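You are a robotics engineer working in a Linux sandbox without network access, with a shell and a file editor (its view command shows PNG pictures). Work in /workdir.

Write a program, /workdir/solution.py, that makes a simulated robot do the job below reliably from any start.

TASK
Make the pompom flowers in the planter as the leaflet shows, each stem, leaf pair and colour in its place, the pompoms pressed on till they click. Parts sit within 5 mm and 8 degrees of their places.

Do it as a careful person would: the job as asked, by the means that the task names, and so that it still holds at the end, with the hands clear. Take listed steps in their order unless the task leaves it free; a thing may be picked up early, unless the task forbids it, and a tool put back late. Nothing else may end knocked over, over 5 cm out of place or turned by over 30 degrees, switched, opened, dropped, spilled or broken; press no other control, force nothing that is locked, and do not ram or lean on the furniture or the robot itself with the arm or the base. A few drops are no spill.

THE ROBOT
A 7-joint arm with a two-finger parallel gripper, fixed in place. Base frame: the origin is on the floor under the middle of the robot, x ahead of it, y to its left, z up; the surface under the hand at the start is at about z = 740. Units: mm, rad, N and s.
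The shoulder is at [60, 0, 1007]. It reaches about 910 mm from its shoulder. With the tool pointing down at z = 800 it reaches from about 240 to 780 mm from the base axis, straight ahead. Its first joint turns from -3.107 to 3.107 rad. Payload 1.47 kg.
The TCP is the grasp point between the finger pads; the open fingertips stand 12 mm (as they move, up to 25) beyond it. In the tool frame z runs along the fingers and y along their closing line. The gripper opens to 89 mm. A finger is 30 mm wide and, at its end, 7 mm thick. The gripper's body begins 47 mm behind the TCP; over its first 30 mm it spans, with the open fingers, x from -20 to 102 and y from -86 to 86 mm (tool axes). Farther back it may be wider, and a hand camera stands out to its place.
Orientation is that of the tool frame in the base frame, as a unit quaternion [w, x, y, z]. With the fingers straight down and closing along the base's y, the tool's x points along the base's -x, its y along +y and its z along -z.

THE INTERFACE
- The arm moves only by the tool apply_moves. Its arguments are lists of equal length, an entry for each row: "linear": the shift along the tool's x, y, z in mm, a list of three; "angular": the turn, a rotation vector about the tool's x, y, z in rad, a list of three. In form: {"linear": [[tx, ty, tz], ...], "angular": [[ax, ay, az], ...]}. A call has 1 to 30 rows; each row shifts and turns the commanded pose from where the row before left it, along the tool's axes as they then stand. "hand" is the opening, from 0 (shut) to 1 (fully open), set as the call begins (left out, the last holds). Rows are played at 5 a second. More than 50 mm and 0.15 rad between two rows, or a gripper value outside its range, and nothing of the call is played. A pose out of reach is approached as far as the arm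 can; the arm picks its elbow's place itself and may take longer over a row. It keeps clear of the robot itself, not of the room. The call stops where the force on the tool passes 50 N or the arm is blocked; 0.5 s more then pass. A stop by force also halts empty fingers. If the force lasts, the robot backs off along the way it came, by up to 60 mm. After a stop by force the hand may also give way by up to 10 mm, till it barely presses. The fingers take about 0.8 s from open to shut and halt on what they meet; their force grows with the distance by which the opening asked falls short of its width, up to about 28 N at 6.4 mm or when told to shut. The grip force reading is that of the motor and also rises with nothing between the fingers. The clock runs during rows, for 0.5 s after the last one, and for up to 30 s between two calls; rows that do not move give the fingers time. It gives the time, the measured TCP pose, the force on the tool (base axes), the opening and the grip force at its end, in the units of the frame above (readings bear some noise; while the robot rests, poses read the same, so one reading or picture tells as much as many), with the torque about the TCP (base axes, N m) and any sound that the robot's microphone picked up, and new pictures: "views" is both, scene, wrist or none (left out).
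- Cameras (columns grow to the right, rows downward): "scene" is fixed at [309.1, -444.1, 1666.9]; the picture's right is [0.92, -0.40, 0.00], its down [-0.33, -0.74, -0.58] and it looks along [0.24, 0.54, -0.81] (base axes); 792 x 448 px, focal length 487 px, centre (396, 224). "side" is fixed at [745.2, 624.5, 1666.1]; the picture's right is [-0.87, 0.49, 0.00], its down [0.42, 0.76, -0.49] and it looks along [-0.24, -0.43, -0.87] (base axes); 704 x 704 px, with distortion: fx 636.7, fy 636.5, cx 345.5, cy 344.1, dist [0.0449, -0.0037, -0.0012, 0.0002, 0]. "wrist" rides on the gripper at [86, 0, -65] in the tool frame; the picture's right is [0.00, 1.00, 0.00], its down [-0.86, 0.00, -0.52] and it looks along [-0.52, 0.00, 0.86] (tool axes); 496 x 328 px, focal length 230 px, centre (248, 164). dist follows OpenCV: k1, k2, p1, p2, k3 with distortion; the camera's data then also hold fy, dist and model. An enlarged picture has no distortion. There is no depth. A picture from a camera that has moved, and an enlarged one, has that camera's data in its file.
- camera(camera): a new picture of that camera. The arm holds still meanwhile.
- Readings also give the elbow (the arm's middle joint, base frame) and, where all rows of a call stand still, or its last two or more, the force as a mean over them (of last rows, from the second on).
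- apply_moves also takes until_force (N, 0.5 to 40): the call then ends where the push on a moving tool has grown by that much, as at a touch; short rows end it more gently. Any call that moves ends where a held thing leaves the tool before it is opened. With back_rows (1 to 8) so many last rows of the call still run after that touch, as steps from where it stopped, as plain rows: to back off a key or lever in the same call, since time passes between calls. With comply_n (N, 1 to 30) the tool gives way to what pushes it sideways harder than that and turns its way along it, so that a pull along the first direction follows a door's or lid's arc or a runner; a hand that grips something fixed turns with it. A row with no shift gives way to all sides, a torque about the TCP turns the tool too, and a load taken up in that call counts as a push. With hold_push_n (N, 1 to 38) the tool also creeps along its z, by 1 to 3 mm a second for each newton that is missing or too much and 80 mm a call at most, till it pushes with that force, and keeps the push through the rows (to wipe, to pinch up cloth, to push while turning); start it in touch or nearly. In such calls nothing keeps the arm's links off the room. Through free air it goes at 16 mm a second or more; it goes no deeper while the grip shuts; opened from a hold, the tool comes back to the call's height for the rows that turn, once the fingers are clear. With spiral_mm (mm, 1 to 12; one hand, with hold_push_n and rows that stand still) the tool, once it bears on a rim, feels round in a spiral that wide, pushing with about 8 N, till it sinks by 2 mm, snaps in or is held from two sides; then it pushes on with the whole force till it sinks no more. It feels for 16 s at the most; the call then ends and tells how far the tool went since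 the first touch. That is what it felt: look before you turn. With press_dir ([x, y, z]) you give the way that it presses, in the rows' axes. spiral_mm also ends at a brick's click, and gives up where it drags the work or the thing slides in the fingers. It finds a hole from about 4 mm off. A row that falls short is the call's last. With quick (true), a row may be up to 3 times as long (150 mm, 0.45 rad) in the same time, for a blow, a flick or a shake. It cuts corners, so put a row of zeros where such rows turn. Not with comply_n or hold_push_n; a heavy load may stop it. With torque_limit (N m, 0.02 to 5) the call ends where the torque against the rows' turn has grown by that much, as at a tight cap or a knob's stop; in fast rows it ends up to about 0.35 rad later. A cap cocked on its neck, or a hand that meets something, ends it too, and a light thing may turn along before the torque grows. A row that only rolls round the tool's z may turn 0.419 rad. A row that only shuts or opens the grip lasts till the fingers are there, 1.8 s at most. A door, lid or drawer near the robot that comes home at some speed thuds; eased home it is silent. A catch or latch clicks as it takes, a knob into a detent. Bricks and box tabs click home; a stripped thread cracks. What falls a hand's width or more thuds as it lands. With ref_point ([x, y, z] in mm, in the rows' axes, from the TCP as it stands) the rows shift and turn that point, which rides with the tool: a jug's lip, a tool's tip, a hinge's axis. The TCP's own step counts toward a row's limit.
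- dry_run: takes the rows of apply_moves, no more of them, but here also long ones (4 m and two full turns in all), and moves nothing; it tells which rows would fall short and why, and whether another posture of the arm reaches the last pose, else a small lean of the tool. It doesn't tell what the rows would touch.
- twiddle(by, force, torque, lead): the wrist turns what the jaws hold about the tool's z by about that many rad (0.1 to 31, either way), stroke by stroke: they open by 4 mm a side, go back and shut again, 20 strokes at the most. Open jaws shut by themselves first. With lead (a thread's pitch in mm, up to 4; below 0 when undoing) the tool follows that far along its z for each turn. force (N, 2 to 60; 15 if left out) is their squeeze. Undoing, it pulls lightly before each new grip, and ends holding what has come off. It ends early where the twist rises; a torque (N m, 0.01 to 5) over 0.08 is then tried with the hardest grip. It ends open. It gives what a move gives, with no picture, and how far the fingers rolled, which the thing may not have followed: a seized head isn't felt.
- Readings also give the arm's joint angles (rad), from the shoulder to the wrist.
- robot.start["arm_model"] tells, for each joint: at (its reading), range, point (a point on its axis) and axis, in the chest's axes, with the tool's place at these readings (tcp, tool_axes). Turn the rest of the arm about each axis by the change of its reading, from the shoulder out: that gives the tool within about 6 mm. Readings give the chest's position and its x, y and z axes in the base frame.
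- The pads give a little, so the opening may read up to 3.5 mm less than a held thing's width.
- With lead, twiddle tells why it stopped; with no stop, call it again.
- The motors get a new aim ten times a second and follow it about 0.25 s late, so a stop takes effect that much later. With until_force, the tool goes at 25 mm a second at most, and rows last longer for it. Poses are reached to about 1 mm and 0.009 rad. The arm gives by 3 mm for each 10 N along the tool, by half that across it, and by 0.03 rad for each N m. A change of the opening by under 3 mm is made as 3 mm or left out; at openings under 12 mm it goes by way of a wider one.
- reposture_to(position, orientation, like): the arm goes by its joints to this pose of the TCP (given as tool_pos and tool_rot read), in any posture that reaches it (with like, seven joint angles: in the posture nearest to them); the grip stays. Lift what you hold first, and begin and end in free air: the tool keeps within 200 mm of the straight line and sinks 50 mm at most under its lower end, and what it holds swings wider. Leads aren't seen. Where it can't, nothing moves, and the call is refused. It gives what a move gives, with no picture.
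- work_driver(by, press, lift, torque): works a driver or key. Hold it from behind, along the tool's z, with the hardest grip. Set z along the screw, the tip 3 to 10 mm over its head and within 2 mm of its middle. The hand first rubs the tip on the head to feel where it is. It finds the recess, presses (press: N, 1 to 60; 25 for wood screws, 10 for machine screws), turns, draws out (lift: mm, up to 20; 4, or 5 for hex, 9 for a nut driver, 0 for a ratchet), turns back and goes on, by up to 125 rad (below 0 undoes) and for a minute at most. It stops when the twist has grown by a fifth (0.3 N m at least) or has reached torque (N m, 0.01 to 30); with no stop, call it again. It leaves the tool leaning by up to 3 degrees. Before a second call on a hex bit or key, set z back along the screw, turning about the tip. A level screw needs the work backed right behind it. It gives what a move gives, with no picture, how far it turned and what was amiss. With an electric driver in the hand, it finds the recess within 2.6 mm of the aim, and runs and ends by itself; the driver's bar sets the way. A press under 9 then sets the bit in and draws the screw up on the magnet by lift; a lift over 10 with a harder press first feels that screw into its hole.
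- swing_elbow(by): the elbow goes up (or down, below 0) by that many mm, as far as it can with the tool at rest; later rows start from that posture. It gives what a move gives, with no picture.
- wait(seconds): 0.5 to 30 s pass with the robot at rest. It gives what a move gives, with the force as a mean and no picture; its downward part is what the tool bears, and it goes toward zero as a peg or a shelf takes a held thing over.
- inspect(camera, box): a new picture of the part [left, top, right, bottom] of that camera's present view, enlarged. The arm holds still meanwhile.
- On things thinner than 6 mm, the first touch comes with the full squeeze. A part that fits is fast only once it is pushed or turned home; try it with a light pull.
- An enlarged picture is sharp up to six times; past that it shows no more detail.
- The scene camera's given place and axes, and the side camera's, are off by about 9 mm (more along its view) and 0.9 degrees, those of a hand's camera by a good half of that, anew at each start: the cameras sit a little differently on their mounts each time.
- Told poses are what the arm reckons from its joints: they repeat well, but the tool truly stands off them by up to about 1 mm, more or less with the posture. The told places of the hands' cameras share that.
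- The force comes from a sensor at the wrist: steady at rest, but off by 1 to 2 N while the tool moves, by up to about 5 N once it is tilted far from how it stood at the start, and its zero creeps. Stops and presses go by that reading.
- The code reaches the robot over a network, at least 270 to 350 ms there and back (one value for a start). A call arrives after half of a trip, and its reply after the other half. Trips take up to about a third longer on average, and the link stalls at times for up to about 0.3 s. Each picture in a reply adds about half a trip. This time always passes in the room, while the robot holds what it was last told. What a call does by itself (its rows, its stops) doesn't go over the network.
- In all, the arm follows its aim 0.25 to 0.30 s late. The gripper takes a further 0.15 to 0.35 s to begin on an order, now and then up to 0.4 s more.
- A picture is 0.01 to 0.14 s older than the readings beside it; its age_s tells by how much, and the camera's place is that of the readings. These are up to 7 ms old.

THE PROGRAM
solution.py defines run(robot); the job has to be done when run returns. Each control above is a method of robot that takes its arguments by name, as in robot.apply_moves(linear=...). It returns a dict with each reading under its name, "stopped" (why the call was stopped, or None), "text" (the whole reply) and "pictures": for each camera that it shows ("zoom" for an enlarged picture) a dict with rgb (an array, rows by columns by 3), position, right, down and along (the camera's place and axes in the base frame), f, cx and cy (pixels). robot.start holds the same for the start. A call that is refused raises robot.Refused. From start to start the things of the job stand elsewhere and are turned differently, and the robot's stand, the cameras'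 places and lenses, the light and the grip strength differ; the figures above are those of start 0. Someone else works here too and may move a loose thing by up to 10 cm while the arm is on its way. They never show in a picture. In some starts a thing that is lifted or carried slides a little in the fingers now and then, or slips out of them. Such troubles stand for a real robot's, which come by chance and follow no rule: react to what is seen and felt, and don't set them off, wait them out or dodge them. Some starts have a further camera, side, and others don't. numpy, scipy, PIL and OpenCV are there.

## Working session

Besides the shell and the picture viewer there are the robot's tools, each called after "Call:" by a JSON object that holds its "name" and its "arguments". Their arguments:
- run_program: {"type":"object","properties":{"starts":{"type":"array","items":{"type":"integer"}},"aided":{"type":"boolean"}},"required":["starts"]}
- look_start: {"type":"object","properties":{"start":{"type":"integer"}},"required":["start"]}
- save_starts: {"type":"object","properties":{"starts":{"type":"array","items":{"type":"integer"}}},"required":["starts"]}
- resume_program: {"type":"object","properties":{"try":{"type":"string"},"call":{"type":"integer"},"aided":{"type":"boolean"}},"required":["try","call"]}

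Start 0 reads:
t: 0.0
tool_pos: [425.7, 322.8, 1050.9]
tool_rot: [0.0, 0.0, 1.0, 0.0]
wrist_force: [0.0, 0.0, 0.0]
wrist_torque: [0.0, 0.0, 0.0]
opening: 88.8
gripper_force: 0.0
joint angles: [0.689, 0.026, 0.035, 1.768, 0.0, 1.346, -2.417]
elbow: [105.1, 40.1, 1298.0]
chest position: [0.0, -0.1, 1007.1]
chest axes: [[1.0, 0.0, 0.0], [0.0, 1.0, 0.0], [0.0, 0.0, 1.0]]
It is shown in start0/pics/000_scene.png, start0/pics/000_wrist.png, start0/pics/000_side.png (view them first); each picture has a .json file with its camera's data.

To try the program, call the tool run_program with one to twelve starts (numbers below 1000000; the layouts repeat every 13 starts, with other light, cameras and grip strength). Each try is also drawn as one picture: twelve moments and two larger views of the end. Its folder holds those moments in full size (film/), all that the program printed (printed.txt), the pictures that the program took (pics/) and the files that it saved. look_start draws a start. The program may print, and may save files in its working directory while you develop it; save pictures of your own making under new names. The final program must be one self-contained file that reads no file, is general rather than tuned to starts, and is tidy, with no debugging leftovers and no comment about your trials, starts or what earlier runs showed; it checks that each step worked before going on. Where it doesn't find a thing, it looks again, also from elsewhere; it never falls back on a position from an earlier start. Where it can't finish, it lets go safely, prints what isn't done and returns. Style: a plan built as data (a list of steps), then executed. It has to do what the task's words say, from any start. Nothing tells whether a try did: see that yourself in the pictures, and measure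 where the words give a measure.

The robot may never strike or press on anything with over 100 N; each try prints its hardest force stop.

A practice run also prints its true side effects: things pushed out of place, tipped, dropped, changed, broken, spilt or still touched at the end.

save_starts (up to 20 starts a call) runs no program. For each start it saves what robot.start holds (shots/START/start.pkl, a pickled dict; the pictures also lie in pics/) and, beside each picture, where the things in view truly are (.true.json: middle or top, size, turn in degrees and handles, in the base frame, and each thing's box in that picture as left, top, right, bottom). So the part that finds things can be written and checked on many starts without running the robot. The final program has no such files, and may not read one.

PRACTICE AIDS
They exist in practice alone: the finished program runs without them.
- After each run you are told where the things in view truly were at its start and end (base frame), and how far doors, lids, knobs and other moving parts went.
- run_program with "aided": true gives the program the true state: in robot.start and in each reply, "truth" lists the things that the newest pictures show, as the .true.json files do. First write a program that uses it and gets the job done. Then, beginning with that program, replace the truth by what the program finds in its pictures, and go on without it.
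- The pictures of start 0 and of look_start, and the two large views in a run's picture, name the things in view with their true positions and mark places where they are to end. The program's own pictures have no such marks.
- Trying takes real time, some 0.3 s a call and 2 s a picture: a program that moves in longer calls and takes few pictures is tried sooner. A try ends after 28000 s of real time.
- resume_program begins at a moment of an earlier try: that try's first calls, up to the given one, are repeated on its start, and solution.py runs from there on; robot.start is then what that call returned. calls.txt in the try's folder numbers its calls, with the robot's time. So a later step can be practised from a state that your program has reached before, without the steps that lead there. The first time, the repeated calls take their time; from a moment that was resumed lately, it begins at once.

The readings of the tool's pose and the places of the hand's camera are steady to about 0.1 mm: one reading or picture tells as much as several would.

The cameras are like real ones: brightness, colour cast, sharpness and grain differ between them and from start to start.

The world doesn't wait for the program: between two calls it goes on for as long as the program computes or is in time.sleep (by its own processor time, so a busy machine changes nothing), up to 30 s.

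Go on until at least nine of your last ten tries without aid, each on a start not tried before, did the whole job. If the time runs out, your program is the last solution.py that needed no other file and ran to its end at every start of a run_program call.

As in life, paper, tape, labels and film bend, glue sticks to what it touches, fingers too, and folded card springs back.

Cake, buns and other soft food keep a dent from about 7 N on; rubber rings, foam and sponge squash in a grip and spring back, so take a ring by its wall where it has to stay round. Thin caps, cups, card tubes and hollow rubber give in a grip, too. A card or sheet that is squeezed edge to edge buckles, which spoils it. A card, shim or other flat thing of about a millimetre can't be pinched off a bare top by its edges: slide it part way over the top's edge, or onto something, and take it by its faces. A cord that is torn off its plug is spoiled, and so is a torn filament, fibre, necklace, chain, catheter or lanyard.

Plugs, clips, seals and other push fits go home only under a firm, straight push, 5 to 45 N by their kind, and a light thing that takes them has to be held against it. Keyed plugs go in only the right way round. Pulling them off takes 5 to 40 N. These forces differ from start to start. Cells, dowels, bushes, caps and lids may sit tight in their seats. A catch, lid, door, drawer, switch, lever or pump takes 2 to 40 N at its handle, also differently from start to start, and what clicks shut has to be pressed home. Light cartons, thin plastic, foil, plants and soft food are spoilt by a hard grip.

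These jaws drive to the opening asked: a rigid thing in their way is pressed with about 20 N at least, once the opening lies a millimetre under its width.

```bash
cd /workdir; ls -laR . | head -50; for f in start0/pics/*.json; do echo $f; cat $f; echo; done; nproc; free -g; python3 -V
```

```text
.:
total 16
drwxr-xr-x  4 agent agent 4096 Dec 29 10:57 .
drwxr-xr-x 22 root  root  4096 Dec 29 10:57 ..
drwxr-xr-x  2 agent agent 4096 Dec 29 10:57 pics
drwxr-xr-x  3 agent agent 4096 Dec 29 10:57 start0

./pics:
total 8
drwxr-xr-x 2 agent agent 4096 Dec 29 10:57 .
drwxr-xr-x 4 agent agent 4096 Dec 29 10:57 ..

./start0:
total 12
drwxr-xr-x 3 agent agent 4096 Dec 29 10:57 .
drwxr-xr-x 4 agent agent 4096 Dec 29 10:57 ..
drwxr-xr-x 2 agent agent 4096 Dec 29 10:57 pics

./start0/pics:
total 1252
drwxr-xr-x 2 agent agent   4096 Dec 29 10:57 .
drwxr-xr-x 3 agent agent   4096 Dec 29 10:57 ..
-rw-r--r-- 1 agent agent    197 Jan  1  1970 000_scene.json
-rw-r--r-- 1 agent agent 466221 Jan  1  1970 000_scene.png
-rw-r--r-- 1 agent agent    274 Jan  1  1970 000_side.json
-rw-r--r-- 1 agent agent 580287 Jan  1  1970 000_side.png
-rw-r--r-- 1 agent agent    192 Jan  1  1970 000_wrist.json
-rw-r--r-- 1 agent agent 208937 Jan  1  1970 000_wrist.png
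start0/pics/000_scene.json
{"position": [309.1, -444.1, 1666.9], "right": [0.9156, -0.4021, 0.0], "down": [-0.3262, -0.7428, -0.5846], "along": [0.2351, 0.5353, -0.8113], "f": 486.7, "cx": 396.0, "cy": 224.0, "age_s": 0.105}
start0/pics/000_side.json
{"position": [745.2, 624.5, 1666.1], "right": [-0.8727, 0.4882, 0.0], "down": [0.4249, 0.7595, -0.4926], "along": [-0.2405, -0.4299, -0.8703], "f": 636.7, "cx": 345.5, "cy": 344.1, "fy": 636.5, "dist": [0.0449, -0.0037, -0.0012, 0.0002, 0], "model": "radial", "age_s": 0.05}
start0/pics/000_wrist.json
{"position": [339.0, 323.4, 1115.3], "right": [0.0008, 1.0, 0.001], "down": [0.8559, -0.0012, 0.5171], "along": [0.5171, 0.0003, -0.8559], "f": 230.4, "cx": 248.0, "cy": 164.0, "age_s": 0.019}
2
               total        used        free      shared  buff/cache   available
Mem:               3           0           3           0           0           3
Swap:              0           0           0
Python 3.13.15
```

View /workdir/start0/pics/000_scene.png

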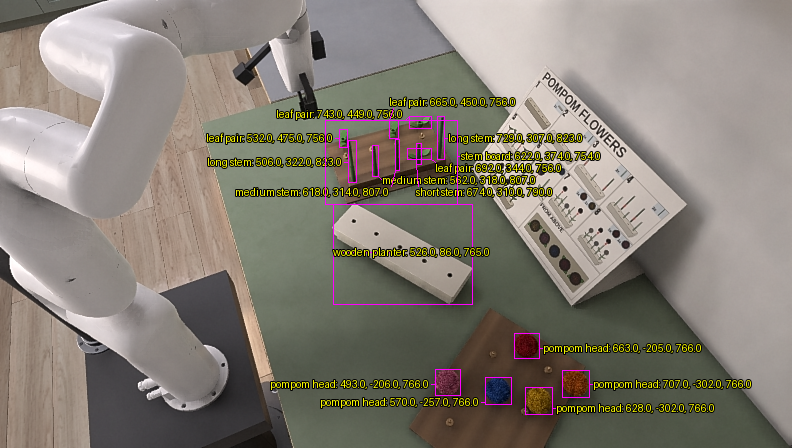

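View /workdir/start0/pics/000_wrist.png

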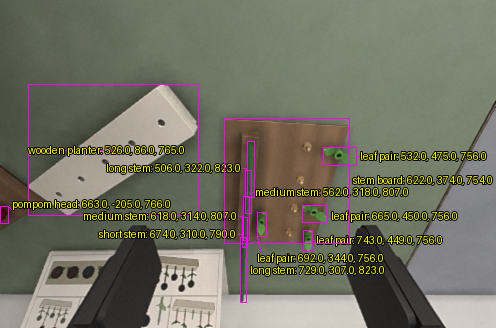

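View /workdir/start0/pics/000_side.png

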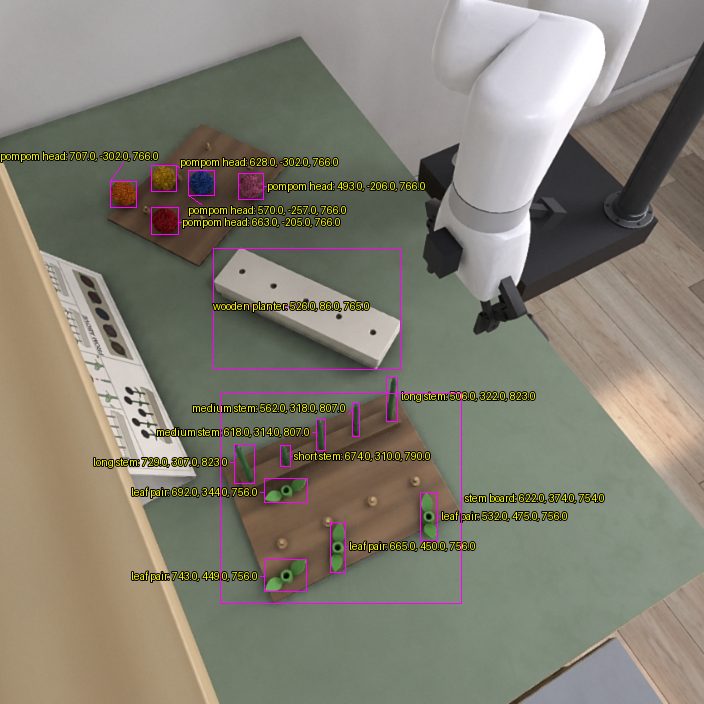

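Call:
{"name": "save_starts", "arguments": {"starts": [0,1,2,3,4,5,6,7,8,9,10,11,12]}}

```text
shots/0: start.pkl, pics/000_scene.true.json, pics/000_wrist.true.json, pics/000_side.true.json
shots/1: start.pkl, pics/000_scene.true.json, pics/000_wrist.true.json, pics/000_side.true.json
shots/2: start.pkl, pics/000_scene.true.json, pics/000_wrist.true.json, pics/000_side.true.json
shots/3: start.pkl, pics/000_scene.true.json, pics/000_wrist.true.json, pics/000_side.true.json
shots/4: start.pkl, pics/000_scene.true.json, pics/000_wrist.true.json, pics/000_side.true.json
shots/5: start.pkl, pics/000_scene.true.json, pics/000_wrist.true.json, pics/000_side.true.json
shots/6: start.pkl, pics/000_scene.true.json, pics/000_wrist.true.json, pics/000_side.true.json
shots/7: start.pkl, pics/000_scene.true.json, pics/000_wrist.true.json, pics/000_side.true.json
shots/8: start.pkl, pics/000_scene.true.json, pics/000_wrist.true.json, pics/000_side.true.json
shots/9: start.pkl, pics/000_scene.true.json, pics/000_wrist.true.json, pics/000_side.true.json
shots/10: start.pkl, pics/000_scene.true.json, pics/000_wrist.true.json, pics/000_side.true.json
shots/11: start.pkl, pics/000_scene.true.json, pics/000_wrist.true.json, pics/000_side.true.json
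shots/12: start.pkl, pics/000_scene.true.json, pics/000_wrist.true.json, pics/000_side.true.json
```

```bash
cd /workdir; ls -R shots/0 shots/1; cat shots/0/pics/000_scene.true.json; echo; python3 -c "
import pickle
d=pickle.load(open('shots/0/start.pkl','rb'))
for k,v in d.items():
    if k=='pictures':
        for c,p in v.items(): print(c,{a:(b if a!='rgb' else b.shape) for a,b in p.items()})
    else: print(k,v)
"; pip list 2>/dev/null
```

```text
shots/0:
pics
start.pkl

shots/0/pics:
000_scene.json
000_scene.png
000_scene.true.json
000_side.json
000_side.png
000_side.true.json
000_wrist.json
000_wrist.png
000_wrist.true.json

shots/1:
pics
start.pkl

shots/1/pics:
000_scene.json
000_scene.png
000_scene.true.json
000_side.json
000_side.png
000_side.true.json
000_wrist.json
000_wrist.png
000_wrist.true.json
{"time_s": 0.0, "things": [{"name": "wooden planter", "centre": [526.0, 86.0, 765.0], "size": [310.0, 82.0, 50.0], "yaw": 122.0, "tilt": 0, "foot_top_z": [740.0, 790.0], "box": [333, 204, 472, 304]}, {"name": "medium stem", "centre": [562.0, 318.0, 807.0], "size": [10.0, 10.0, 122.0], "yaw": -94.0, "tilt": 0, "foot_top_z": [746.0, 868.0], "box": [372, 145, 378, 176]}, {"name": "leaf pair", "centre": [743.0, 449.0, 756.0], "size": [68.0, 17.0, 21.0], "yaw": 7.0, "tilt": 0, "foot_top_z": [746.0, 767.0], "box": [409, 116, 431, 128]}, {"name": "long stem", "centre": [729.0, 307.0, 823.0], "size": [10.0, 10.0, 155.0], "yaw": -94.0, "tilt": 0, "foot_top_z": [746.0, 901.0], "box": [437, 116, 444, 159]}, {"name": "leaf pair", "centre": [692.0, 344.0, 756.0], "size": [68.0, 17.0, 21.0], "yaw": -2.0, "tilt": 0, "foot_top_z": [746.0, 767.0], "box": [407, 148, 431, 159]}, {"name": "short stem", "centre": [674.0, 310.0, 790.0], "size": [10.0, 10.0, 89.0], "yaw": -94.0, "tilt":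 0, "foot_top_z": [746.0, 835.0], "box": [416, 143, 421, 164]}, {"name": "long stem", "centre": [506.0, 322.0, 823.0], "size": [10.0, 10.0, 155.0], "yaw": -94.0, "tilt": 0, "foot_top_z": [746.0, 901.0], "box": [348, 140, 356, 182]}, {"name": "leaf pair", "centre": [665.0, 450.0, 756.0], "size": [68.0, 17.0, 21.0], "yaw": -125.0, "tilt": 0, "foot_top_z": [746.0, 767.0], "box": [389, 120, 398, 138]}, {"name": "medium stem", "centre": [618.0, 314.0, 807.0], "size": [10.0, 10.0, 122.0], "yaw": -94.0, "tilt": 0, "foot_top_z": [746.0, 868.0], "box": [395, 139, 399, 170]}, {"name": "leaf pair", "centre": [532.0, 475.0, 756.0], "size": [68.0, 17.0, 21.0], "yaw": 65.0, "tilt": 0, "foot_top_z": [746.0, 767.0], "box": [339, 129, 347, 147]}, {"name": "pompom head", "centre": [628.0, -302.0, 766.0], "size": [42.0, 42.0, 41.0], "yaw": -179.0, "tilt": 0, "foot_top_z": [746.0, 787.0], "box": [525, 387, 552, 414]}, {"name": "pompom head", "centre": [493.0, -206.0, 766.0], "size": [42.0, 42.0, 41.0], "yaw": -6.0, "tilt": 0, "foot_top_z": [746.0, 787.0], "box": [435, 369, 460, 395]}, {"name": "pompom head", "centre": [570.0, -257.0, 766.0], "size": [42.0, 42.0, 41.0], "yaw": 18.0, "tilt": 0, "foot_top_z": [746.0, 787.0], "box": [485, 377, 511, 404]}, {"name": "pompom head", "centre": [663.0, -205.0, 766.0], "size": [42.0, 42.0, 41.0], "yaw": 95.0, "tilt": 0, "foot_top_z": [746.0, 787.0], "box": [514, 333, 539, 358]}, {"name": "pompom head", "centre": [707.0, -302.0, 766.0], "size": [42.0, 42.0, 41.0], "yaw": -151.0, "tilt": 0, "foot_top_z": [746.0, 787.0], "box": [562, 370, 589, 397]}, {"name": "stem board", "centre": [622.0, 374.0, 754.0], "size": [210.0, 290.0, 28.0], "yaw": -94.0, "tilt": 0, "foot_top_z": [740.0, 768.0], "box": [325, 120, 457, 204]}]}
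stopped None
text t: 0.0
tool_pos: [425.7, 322.8, 1050.9]
tool_rot: [0.0, 0.0, 1.0, 0.0]
wrist_force: [0.0, 0.0, 0.0]
wrist_torque: [0.0, 0.0, 0.0]
opening: 88.8
gripper_force: 0.0
joint angles: [0.689, 0.026, 0.035, 1.768, 0.0, 1.346, -2.417]
elbow: [105.1, 40.1, 1298.0]
chest position: [0.0, -0.1, 1007.1]
chest axes: [[1.0, 0.0, 0.0], [0.0, 1.0, 0.0], [0.0, 0.0, 1.0]]
t 0.0
tool_pos [425.7, 322.8, 1050.9]
tool_rot [0.0, 0.0, 1.0, 0.0]
wrist_force [0.0, 0.0, 0.0]
wrist_torque [0.0, 0.0, 0.0]
opening 88.8
gripper_force 0.0
joint angles [0.689, 0.026, 0.035, 1.768, 0.0, 1.346, -2.417]
elbow [105.1, 40.1, 1298.0]
chest position [0.0, -0.1, 1007.1]
chest axes [[1.0, 0.0, 0.0], [0.0, 1.0, 0.0], [0.0, 0.0, 1.0]]
scene {'position': array([ 309.1, -444.1, 1666.9]), 'right': array([ 0.9156, -0.4021,  0.    ]), 'down': array([-0.3262, -0.7428, -0.5846]), 'along': array([ 0.2351,  0.5353, -0.8113]), 'f': 486.7, 'cx': 396.0, 'cy': 224.0, 'age_s': 0.105, 'rgb': (448, 792, 3)}
wrist {'position': array([ 339. ,  323.4, 1115.3]), 'right': array([8.e-04, 1.e+00, 1.e-03]), 'down': array([ 0.8559, -0.0012,  0.5171]), 'along': array([ 5.171e-01,  3.000e-04, -8.559e-01]), 'f': 230.4, 'cx': 248.0, 'cy': 164.0, 'age_s': 0.019, 'rgb': (328, 496, 3)}
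side {'position': array([ 745.2,  624.5, 1666.1]), 'right': array([-0.8727,  0.4882,  0.    ]), 'down': array([ 0.4249,  0.7595, -0.4926]), 'along': array([-0.2405, -0.4299, -0.8703]), 'f': 636.7, 'cx': 345.5, 'cy': 344.1, 'fy': 636.5, 'dist': array([ 0.0449, -0.0037, -0.0012,  0.0002,  0.    ]), 'model': 'radial', 'age_s': 0.05, 'rgb': (704, 704, 3)}
arm_model {'at': [0.68853, 0.02688, 0.03491, 1.76889, -0.0007, 1.34513, -2.41798], 'range': [[-3.05433, 3.05433], [-2.02458, 2.05949], [-3.05433, 3.05433], [-0.05236, 3.15905], [-3.05433, 3.05433], [-1.65806, 3.10669], [-3.05433, 3.05433]], 'point': [[60.0, 0.0, 0.0], [60.0, 0.0, 0.0], [66.1, 5.0, 292.9], [105.4, 39.7, 291.5], [368.6, 272.2, 290.7], [368.6, 272.2, 290.7], [425.6, 322.6, 193.7]], 'axis': [[0.0, 0.0, 1.0], [-0.6354, 0.7722, 0.0], [0.0207, 0.017, 0.9996], [-0.662, 0.7495, 0.0009], [0.7305, 0.6455, -0.223], [-0.6621, 0.7494, 0.0002], [0.0004, 0.0006, -1.0]], 'slides': [False, False, False, False, False, False, False], 'tcp': [425.7, 322.7, 43.9], 'tool_axes': [[-1.0, 0.0, -0.0004], [0.0, 1.0, 0.0007], [0.0004, 0.0006, -1.0]]}
```

```bash
cd /workdir; mkdir -p v; python3 -c "
from PIL import Image
import numpy as np
for grp,name in ((range(0,6),'a'),(range(6,13),'b')):
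    ims=[Image.open(f'shots/{i}/pics/000_scene.png') for i in grp]
    print([im.size for im in ims])
    W=Image.new('RGB',(792*2,448*((len(ims)+1)//2)))
    for k,im in enumerate(ims): W.paste(im,(792*(k%2),448*(k//2)))
    W.save(f'v/scenes_{name}.png')
"
python3 -c "
import json,pickle
for i in range(13):
    d=pickle.load(open(f'shots/{i}/start.pkl','rb'))
    print('---',i,d['tool_pos'],d['tool_rot'],d['chest position'],d['joint angles'])
    for c,p in d['pictures'].items(): print('  ',c,p['position'],p['along'],p['f'],p.get('dist'),p['rgb'].shape)
    T={}
    for c in ('scene','side','wrist'):
        for t in json.load(open(f'shots/{i}/pics/000_{c}.true.json'))['things']:
            T[(t['name'],tuple(t['centre']))]=t
    for k in sorted(T):
        t=T[k]
        if 'pompom' in k[0] or 'leaf' in k[0] or 'stem' in k[0] and 'board' not in k[0]: continue
        print('  ',k,t['size'],t['yaw'],t['foot_top_z'])
    print('   ',[ (k[0][:4],int(k[1][0]),int(k[1][1])) for k in sorted(T) if not('board' in k[0] or 'planter' in k[0])])
"
```

```text
[(792, 448), (792, 448), (792, 448), (792, 448), (792, 448), (792, 448)]
[(792, 448), (792, 448), (792, 448), (792, 448), (792, 448), (792, 448), (792, 448)]
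--- 0 [425.7, 322.8, 1050.9] [0.0, 0.0, 1.0, 0.0] [0.0, -0.1, 1007.1] [0.689, 0.026, 0.035, 1.768, 0.0, 1.346, -2.417]
   scene [ 309.1 -444.1 1666.9] [ 0.2351  0.5353 -0.8113] 486.7 None (448, 792, 3)
   wrist [ 339.   323.4 1115.3] [ 5.171e-01  3.000e-04 -8.559e-01] 230.4 None (328, 496, 3)
   side [ 745.2  624.5 1666.1] [-0.2405 -0.4299 -0.8703] 636.7 [ 0.0449 -0.0037 -0.0012  0.0002  0.    ] (704, 704, 3)
   ('stem board', (622.0, 374.0, 754.0)) [210.0, 290.0, 28.0] -94.0 [740.0, 768.0]
   ('wooden planter', (526.0, 86.0, 765.0)) [310.0, 82.0, 50.0] 122.0 [740.0, 790.0]
    [('leaf', 532, 475), ('leaf', 665, 450), ('leaf', 692, 344), ('leaf', 743, 449), ('long', 506, 322), ('long', 729, 307), ('medi', 562, 318), ('medi', 618, 314), ('pomp', 493, -206), ('pomp', 570, -257), ('pomp', 628, -302), ('pomp', 663, -205), ('pomp', 707, -302), ('shor', 674, 310)]
--- 1 [358.9, 202.1, 1090.0] [0.001, 0.0, 1.0, 0.0] [-0.1, 0.2, 1006.9] [0.967, -0.417, -0.291, 2.077, -0.119, 1.466, -2.429]
   scene [ 140.5 -552.2 1598.5] [ 0.3968  0.5175 -0.7581] 446.7 None (448, 792, 3)
   wrist [ 272.   202.4 1154.1] [ 5.181e-01  5.000e-04 -8.553e-01] 230.4 None (328, 496, 3)
   side [ 406.4  718.3 1497.4] [ 0.1233 -0.6913 -0.712 ] 759.4 [ 0.0449 -0.0037 -0.0012  0.0002  0.    ] (704, 704, 3)
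   ('stem board', (623.0, 291.0, 754.0)) [210.0, 290.0, 28.0] -90.0 [740.0, 768.0]
   ('wooden planter', (573.0, -73.0, 765.0)) [310.0, 82.0, 50.0] 21.0 [740.0, 790.0]
    [('leaf', 506, 300), ('leaf', 584, 379), ('leaf', 648, 160), ('leaf', 649, 302), ('long', 510, 232), ('long', 734, 231), ('medi', 566, 232), ('medi', 622, 231), ('pomp', 467, -421), ('pomp', 571, -395), ('pomp', 615, -305), ('pomp', 673, -248), ('pomp', 706, -429), ('shor', 678, 231)]
--- 2 [384.8, -71.9, 1063.1] [0.0, 0.0, 1.0, 0.0] [-0.1, -0.0, 1007.0] [-0.583, -0.522, 0.279, 2.229, 0.14, 1.419, 2.78]
   scene [  95.5  685.1 1945.4] [ 0.3279 -0.4186 -0.8469] 615.4 None (448, 792, 3)
   wrist [ 298.1  -71.7 1127.8] [ 5.171e-01  1.000e-04 -8.559e-01] 230.4 None (328, 496, 3)
   side [-226.  1194.9 1888.2] [ 0.458  -0.6305 -0.6267] 950.1 [ 0.0449 -0.0037 -0.0012  0.0002  0.    ] (704, 704, 3)
   ('wooden planter', (511.0, 6.0, 765.0)) [310.0, 82.0, 50.0] 128.0 [740.0, 790.0]
    [('leaf', 466, 425), ('leaf', 555, 385), ('leaf', 636, 351), ('leaf', 739, 413), ('long', 511, 252), ('long', 735, 252), ('medi', 567, 252), ('medi', 623, 252), ('pomp', 521, -294), ('pomp', 531, -198), ('pomp', 623, -245), ('pomp', 657, -350), ('pomp', 723, -207), ('shor', 679, 252)]
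--- 3 [345.4, 151.9, 1090.3] [0.0, 0.0, 1.0, 0.0] [-0.2, -0.1, 1007.1] [1.093, -0.59, -0.428, 2.164, -0.232, 1.527, -2.4]
   scene [  27.2  880.5 1853. ] [ 0.3899 -0.5148 -0.7636] 615.4 None (448, 792, 3)
   wrist [ 258.5  152.1 1154.9] [ 0.5157 -0.0018 -0.8568] 230.4 None (328, 496, 3)
   side [ 165.2 -389.9 1601.6] [ 0.474   0.4847 -0.7351] 814.1 [ 0.0449 -0.0037 -0.0012  0.0002  0.    ] (704, 704, 3)
   ('wooden planter', (568.0, 73.0, 765.0)) [310.0, 82.0, 50.0] -12.0 [740.0, 790.0]
    [('leaf', 506, 496), ('leaf', 574, 509), ('leaf', 601, 425), ('leaf', 738, 425), ('long', 494, 351), ('long', 718, 352), ('medi', 550, 351), ('medi', 606, 351), ('pomp', 495, -158), ('pomp', 590, -208), ('pomp', 604, -79), ('pomp', 693, -106), ('pomp', 728, -229), ('shor', 662, 352)]
--- 4 [441.8, -137.1, 1033.8] [0.0, 0.0, 1.0, 0.0] [0.0, 0.1, 1006.9] [-0.784, -0.269, 0.387, 2.105, 0.106, 1.288, 2.704]
   scene [ 246.7  454.5 1626.3] [ 0.2746 -0.4941 -0.8249] 513.4 None (448, 792, 3)
   wrist [ 355.8 -136.6 1098.3] [ 0.5184  0.0012 -0.8552] 230.4 None (328, 496, 3)
   side [  40.4  937.5 2161.5] [ 0.2756 -0.5676 -0.7758] 950.1 [ 0.0449 -0.0037 -0.0012  0.0002  0.    ] (704, 704, 3)
   ('wooden planter', (493.0, -163.0, 765.0)) [310.0, 82.0, 50.0] -176.0 [740.0, 790.0]
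    [('leaf', 469, 264), ('leaf', 572, 38), ('leaf', 633, 269), ('leaf', 716, 263), ('long', 517, 86), ('long', 728, 160), ('medi', 570, 104), ('medi', 623, 123), ('pomp', 491, -631), ('pomp', 502, -388), ('pomp', 604, -413), ('pomp', 611, -338), ('pomp', 692, -417), ('shor', 675, 142)]
--- 5 [422.2, -26.1, 1062.4] [0.0, 0.0, 1.0, 0.0] [0.0, -0.1, 1007.0] [1.29, -0.848, -0.904, 2.105, -0.63, 1.634, -2.597]
   scene [ 313.8  829.1 1441.3] [ 0.2417 -0.72   -0.6505] 495.8 None (448, 792, 3)
   wrist [ 336.7  -26.4 1126.8] [ 0.5158  0.0012 -0.8568] 230.4 None (328, 496, 3)
   side [-600.3 1503.9 2135.4] [ 0.5241 -0.6247 -0.5788] 950.1 [ 0.0449 -0.0037 -0.0012  0.0002  0.    ] (704, 704, 3)
   ('wooden planter', (538.0, -8.0, 765.0)) [310.0, 82.0, 50.0] -167.0 [740.0, 790.0]
    [('leaf', 523, 453), ('leaf', 589, 240), ('leaf', 610, 401), ('leaf', 621, 489), ('long', 516, 312), ('long', 740, 317), ('medi', 572, 314), ('medi', 628, 315), ('pomp', 543, -194), ('pomp', 618, -307), ('pomp', 626, -205), ('pomp', 734, -268), ('pomp', 749, -167), ('shor', 684, 316)]
--- 6 [449.2, 239.9, 1052.2] [0.0, -0.001, 1.0, 0.0] [0.1, -0.1, 1006.9] [0.553, -0.077, -0.002, 1.881, 0.0, 1.337, -2.59]
   scene [-416.8 1073.1 1824.5] [ 0.5769 -0.5721 -0.583 ] 615.4 None (448, 792, 3)
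   wrist [ 363.4  240.  1116.5] [ 0.5161  0.0012 -0.8566] 230.4 None (328, 496, 3)
   side [   7.4  602.5 1423.5] [ 0.597  -0.5059 -0.6227] 735.3 [ 0.0449 -0.0037 -0.0012  0.0002  0.    ] (704, 704, 3)
   ('stem board', (617.0, 355.0, 754.0)) [210.0, 290.0, 28.0] -86.0 [740.0, 768.0]
   ('wooden planter', (531.0, 50.0, 765.0)) [310.0, 82.0, 50.0] 54.0 [740.0, 790.0]
    [('leaf', 492, 407), ('leaf', 520, 322), ('leaf', 580, 439), ('leaf', 735, 376), ('long', 509, 287), ('long', 733, 304), ('medi', 565, 291), ('medi', 621, 295), ('pomp', 513, -390), ('pomp', 592, -224), ('pomp', 656, -292), ('pomp', 708, -94), ('pomp', 731, -218), ('shor', 677, 299)]
--- 7 [227.4, 370.5, 1073.8] [0.0, 0.0, 1.0, 0.0] [0.1, -0.1, 1007.1] [1.141, -0.246, 0.003, 1.991, 0.002, 1.396, -1.997]
   scene [ 154.4  480.3 1686. ] [ 0.3883 -0.3607 -0.848 ] 579.9 None (448, 792, 3)
   wrist [ 141.7  370.7 1138.2] [ 0.5176  0.0011 -0.8555] 230.4 None (328, 496, 3)
   side [-128.5  851.1 2273.2] [ 0.3876 -0.4236 -0.8187] 950.1 [ 0.0449 -0.0037 -0.0012  0.0002  0.    ] (704, 704, 3)
   ('wooden planter', (497.0, 33.0, 765.0)) [310.0, 82.0, 50.0] 173.0 [740.0, 790.0]
    [('leaf', 499, 451), ('leaf', 543, 359), ('leaf', 612, 442), ('leaf', 673, 271), ('long', 501, 296), ('long', 721, 337), ('medi', 556, 306), ('medi', 611, 317), ('pomp', 488, -299), ('pomp', 609, -246), ('pomp', 627, -449), ('pomp', 749, -201), ('pomp', 778, -55), ('shor', 666, 327)]
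--- 8 [427.1, 320.3, 1016.2] [0.0, 0.0, 1.0, 0.0] [-0.1, 0.0, 1006.9] [0.682, 0.033, 0.035, 1.861, -0.002, 1.25, -2.424]
   scene [-369.5 1005.8 2050. ] [ 0.5091 -0.5171 -0.688 ] 615.4 None (448, 792, 3)
   wrist [ 340.1  320.6 1080.7] [ 5.163e-01  8.000e-04 -8.564e-01] 230.4 None (328, 496, 3)
   side [ 563.5  837.  1460.5] [-0.0918 -0.7071 -0.7011] 745.9 [ 0.0449 -0.0037 -0.0012  0.0002  0.    ] (704, 704, 3)
   ('stem board', (602.0, 363.0, 754.0)) [210.0, 290.0, 28.0] -87.0 [740.0, 768.0]
   ('wooden planter', (552.0, 69.0, 765.0)) [310.0, 82.0, 50.0] -56.0 [740.0, 790.0]
    [('leaf', 517, 433), ('leaf', 582, 370), ('leaf', 624, 435), ('leaf', 703, 463), ('long', 493, 298), ('long', 716, 308), ('medi', 549, 301), ('medi', 605, 303), ('pomp', 374, -349), ('pomp', 542, -107), ('pomp', 555, -463), ('pomp', 603, -271), ('pomp', 730, -73), ('shor', 660, 306)]
--- 9 [496.5, -94.8, 1026.1] [0.0, 0.0, 1.0, 0.0] [-0.2, 0.1, 1007.0] [1.592, -1.052, -1.157, 1.906, -0.939, 1.738, -2.62]
   scene [ 380.2  749.9 1404.3] [ 0.1786 -0.7432 -0.6448] 506.7 None (448, 792, 3)
   wrist [ 410.6  -94.8 1090.6] [ 0.5186 -0.0018 -0.855 ] 230.4 None (328, 496, 3)
   side [-259.6 1167.3 1791.5] [ 0.5001 -0.6555 -0.5659] 950.1 [ 0.0449 -0.0037 -0.0012  0.0002  0.    ] (704, 704, 3)
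   ('wooden planter', (536.0, -3.0, 765.0)) [310.0, 82.0, 50.0] 152.0 [740.0, 790.0]
    [('leaf', 532, 369), ('leaf', 557, 127), ('leaf', 640, 387), ('leaf', 732, 346), ('long', 498, 203), ('long', 722, 216), ('medi', 554, 206), ('medi', 610, 210), ('pomp', 501, -437), ('pomp', 517, -338), ('pomp', 574, -169), ('pomp', 632, -402), ('pomp', 791, -343), ('shor', 666, 213)]
--- 10 [412.2, -210.2, 1038.0] [0.0, 0.0, 1.0, 0.0] [0.0, -0.2, 1006.9] [-0.698, -0.236, 0.143, 2.08, 0.035, 1.295, 2.574]
   scene [ 286.5  465.9 1635.6] [ 0.3398 -0.4205 -0.8412] 610.6 None (448, 792, 3)
   wrist [ 325.6 -210.6 1102.6] [ 5.171e-01  6.000e-04 -8.559e-01] 230.4 None (328, 496, 3)
   side [ -69.9 1170.4 1889.9] [ 0.3991 -0.6645 -0.6318] 950.1 [ 0.0449 -0.0037 -0.0012  0.0002  0.    ] (704, 704, 3)
   ('wooden planter', (567.0, 20.0, 765.0)) [310.0, 82.0, 50.0] -145.0 [740.0, 790.0]
    [('leaf', 556, 279), ('leaf', 622, 360), ('leaf', 635, 294), ('leaf', 747, 326), ('long', 509, 213), ('long', 730, 246), ('medi', 564, 221), ('medi', 619, 230), ('pomp', 462, -356), ('pomp', 540, -275), ('pomp', 559, -89), ('pomp', 589, -367), ('pomp', 687, -280), ('shor', 675, 238)]
--- 11 [351.9, 119.7, 1108.6] [0.0, 0.0, 1.0, 0.0] [0.1, -0.1, 1007.0] [1.204, -0.668, -0.536, 2.115, -0.321, 1.62, -2.389]
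   scene [  24.  1255.4 2004.2] [ 0.3073 -0.6508 -0.6942] 615.4 None (448, 792, 3)
   wrist [ 264.8  119.3 1173.1] [ 0.5179  0.001  -0.8554] 230.4 None (328, 496, 3)
   side [ 241.9  721.9 1524.4] [ 0.3186 -0.593  -0.7395] 773.0 [ 0.0449 -0.0037 -0.0012  0.0002  0.    ] (704, 704, 3)
   ('wooden planter', (564.0, 19.0, 765.0)) [310.0, 82.0, 50.0] -174.0 [740.0, 790.0]
    [('leaf', 474, 422), ('leaf', 563, 237), ('leaf', 565, 492), ('leaf', 764, 402), ('long', 494, 306), ('long', 718, 307), ('medi', 550, 307), ('medi', 606, 307), ('pomp', 405, -368), ('pomp', 518, -144), ('pomp', 619, -226), ('pomp', 694, -214), ('pomp', 699, -132), ('shor', 662, 307)]
--- 12 [332.8, 151.7, 1079.1] [0.0, -0.001, 1.0, 0.0] [0.1, 0.0, 1006.8] [1.126, -0.642, -0.433, 2.225, -0.255, 1.513, -2.356]
   scene [ 314.6  491.8 1704.1] [ 0.2224 -0.4057 -0.8865] 448.1 None (448, 792, 3)
   wrist [ 247.   151.9 1143.2] [ 0.5173  0.0022 -0.8558] 230.4 None (328, 496, 3)
   side [  52.4 -511.8 1705.5] [ 0.4976  0.3844 -0.7775] 699.7 [ 0.0449 -0.0037 -0.0012  0.0002  0.    ] (704, 704, 3)
   ('stem board', (605.0, 263.0, 754.0)) [210.0, 290.0, 28.0] -89.0 [740.0, 768.0]
   ('wooden planter', (582.0, 31.0, 765.0)) [310.0, 82.0, 50.0] 154.0 [740.0, 790.0]
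    [('leaf', 493, 366), ('leaf', 519, 272), ('leaf', 671, 333), ('leaf', 678, 273), ('long', 493, 202), ('long', 717, 204), ('medi', 549, 202), ('medi', 605, 203), ('pomp', 492, -246), ('pomp', 561, -546), ('pomp', 626, -433), ('pomp', 686, -319), ('pomp', 749, -319), ('shor', 661, 204)]
```

View /workdir/v/scenes_a.png

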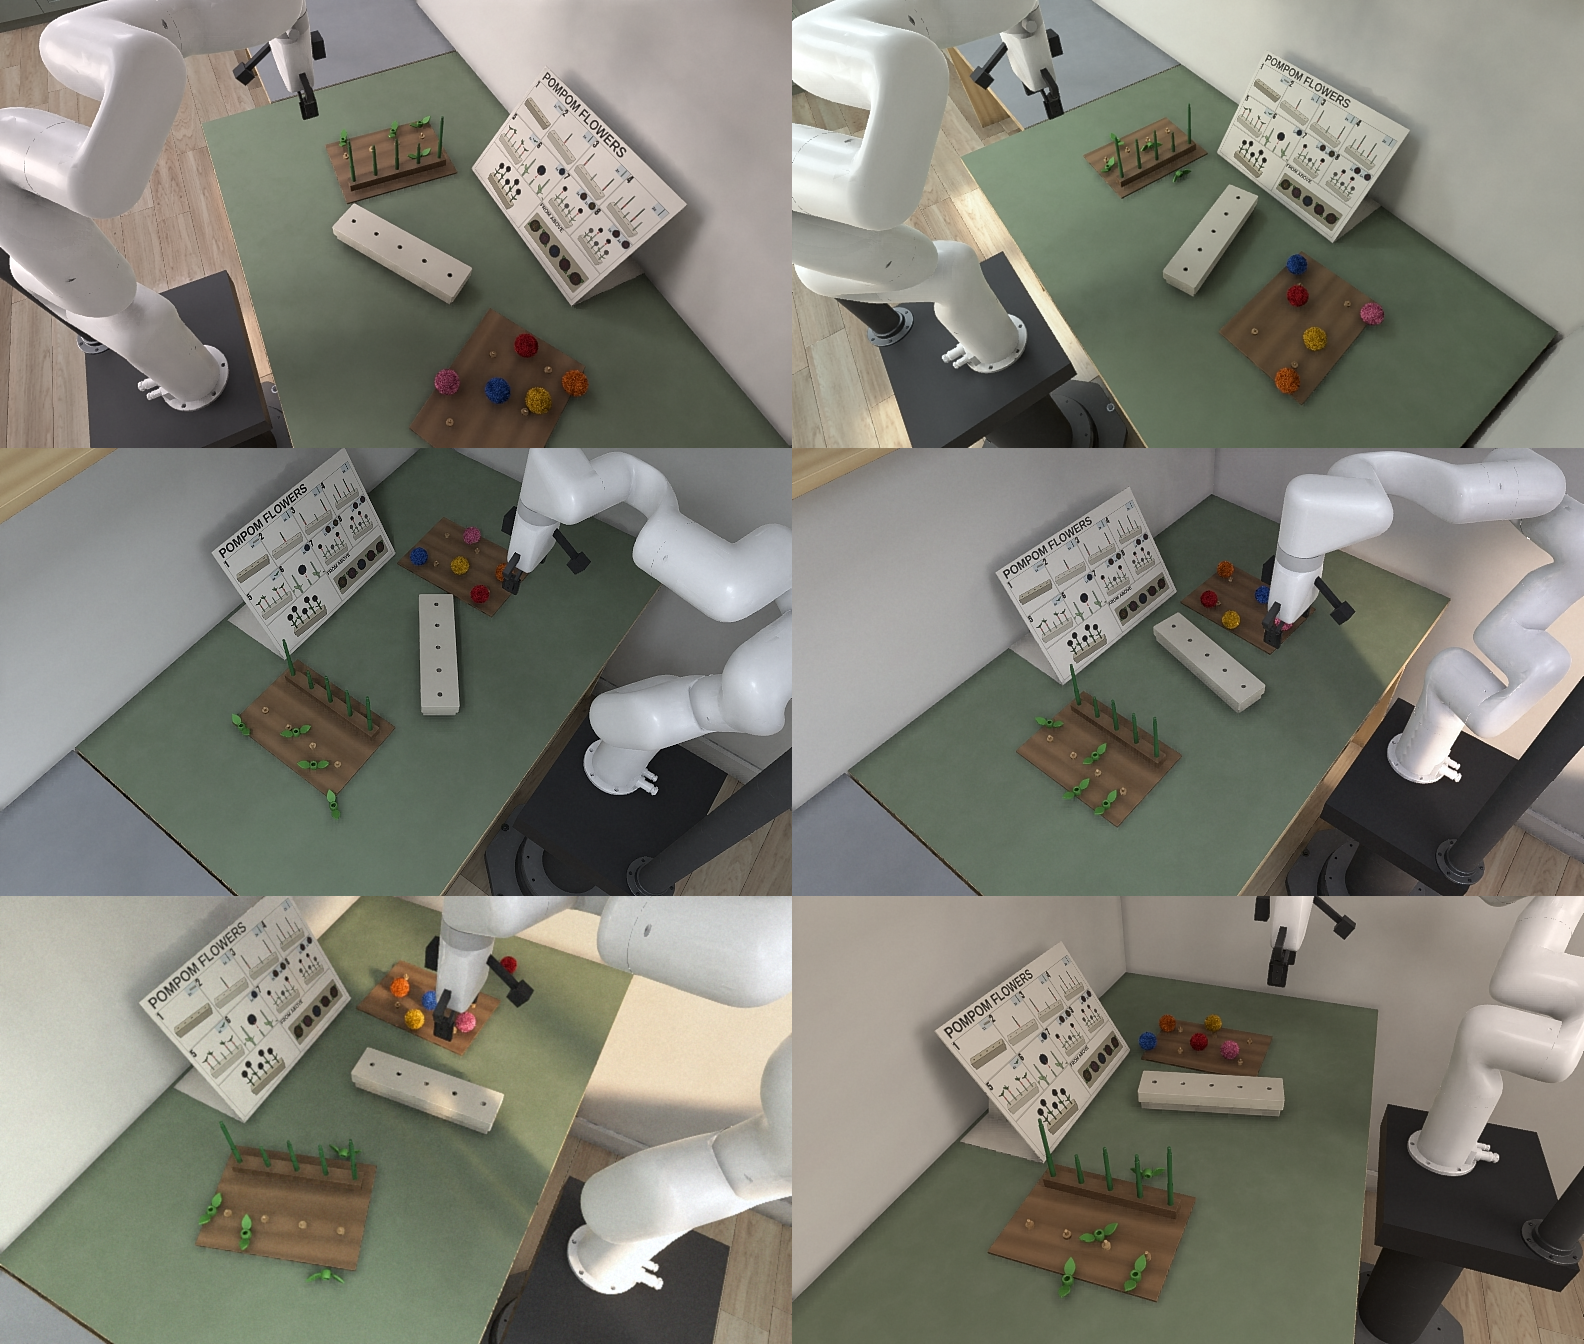

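View /workdir/v/scenes_b.png

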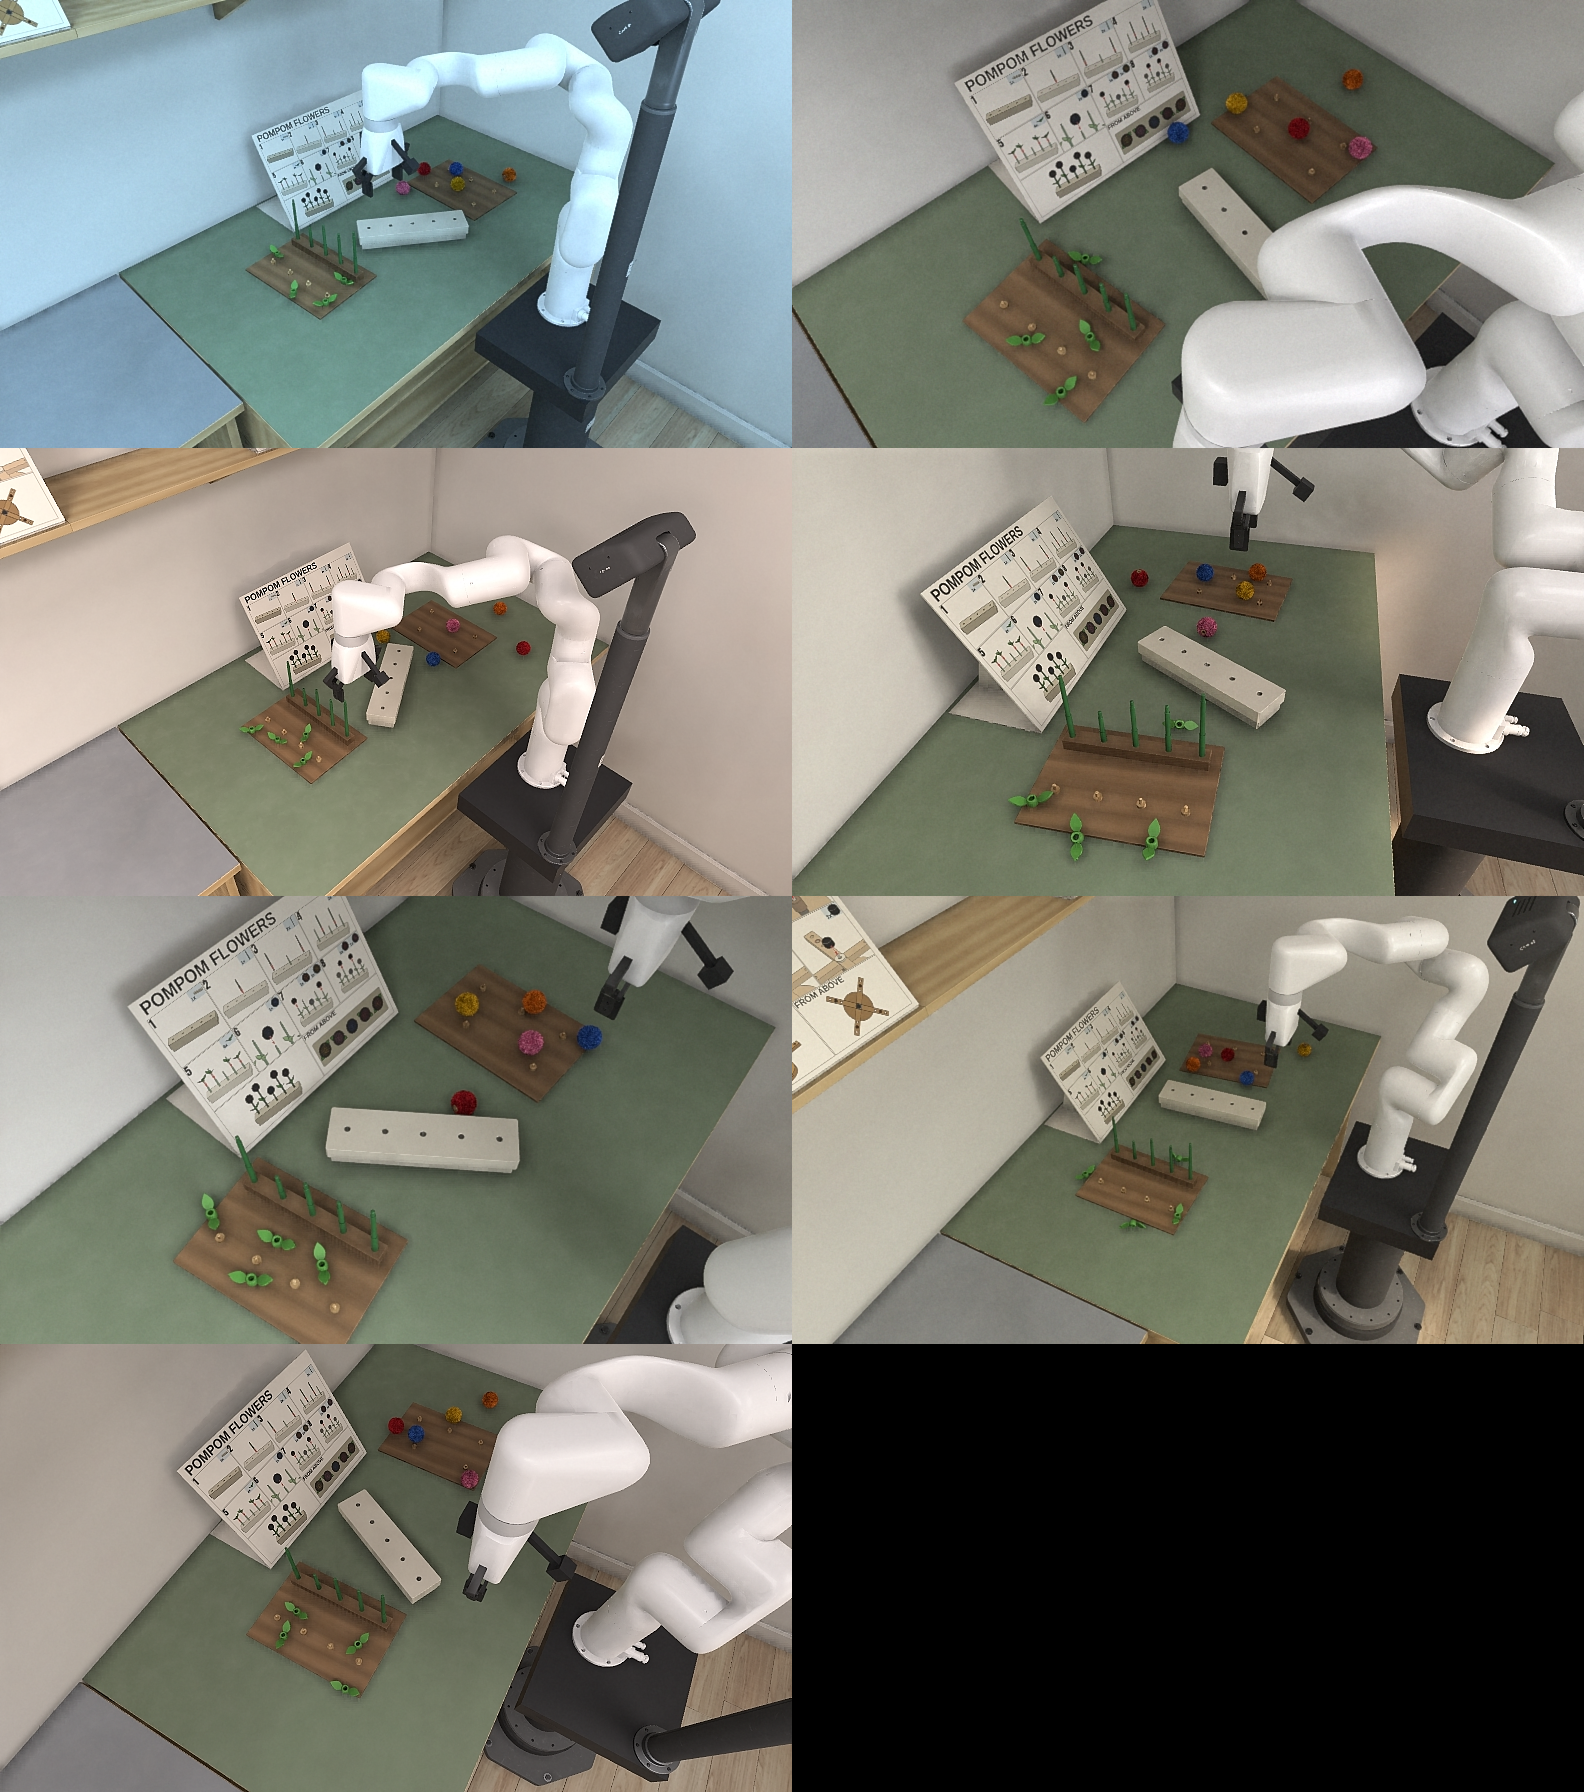

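```bash
cd /workdir; cat > solution.py <<'EOF'
import numpy as np
from scipy.spatial.transform import Rotation as Rot
from PIL import Image

def Rq(q): return Rot.from_quat([q[1],q[2],q[3],q[0]]).as_matrix()
DOWN=np.diag([-1.,1,-1])
def Rz(a): return Rot.from_euler('z',a).as_matrix()
def Ry(a): return Rot.from_euler('y',a).as_matrix()

def run(robot):
    st={'p':np.array(robot.start['tool_pos']),'R':Rq(robot.start['tool_rot'])}
    def go(p,R,**k):
        p=np.array(p,float)
        rv=Rot.from_matrix(st['R'].T@R).as_rotvec()
        n=int(max(1,np.ceil(np.linalg.norm(p-st['p'])/45),np.ceil(np.linalg.norm(rv)/0.14)))
        lin=[];ang=[];Rc=st['R'].copy()
        for i in range(n):
            lin.append((Rc.T@(p-st['p'])/n).tolist());ang.append((rv/n).tolist());Rc=Rc@Rot.from_rotvec(rv/n).as_matrix()
        r=robot.apply_moves(linear=lin,angular=ang,**k)
        st['p']=p;st['R']=R
        print(r['text'])
        return r
    r=robot.inspect(camera='scene',box=[470,60,700,310])
    print(r['text'], {k:v for k,v in r['pictures']['zoom'].items() if k!='rgb'}, r['pictures']['zoom']['rgb'].shape)
    r=robot.inspect(camera='scene',box=[320,110,460,210])
    r=robot.inspect(camera='side',box=[230,370,450,610])
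    r=robot.inspect(camera='scene',box=[325,195,480,310])
    go([620,30,1080],Ry(-0.35)@DOWN,views='wrist')
    r=robot.inspect(camera='wrist',box=[100,0,400,200])
    print(r['text'], {k:v for k,v in r['pictures']['zoom'].items() if k!='rgb'}, r['pictures']['zoom']['rgb'].shape)
    go([620,30,1100],Ry(-0.1)@DOWN,views='wrist')
    r=robot.inspect(camera='wrist',box=[100,0,400,200])
EOF
```

```text
(no output)
```

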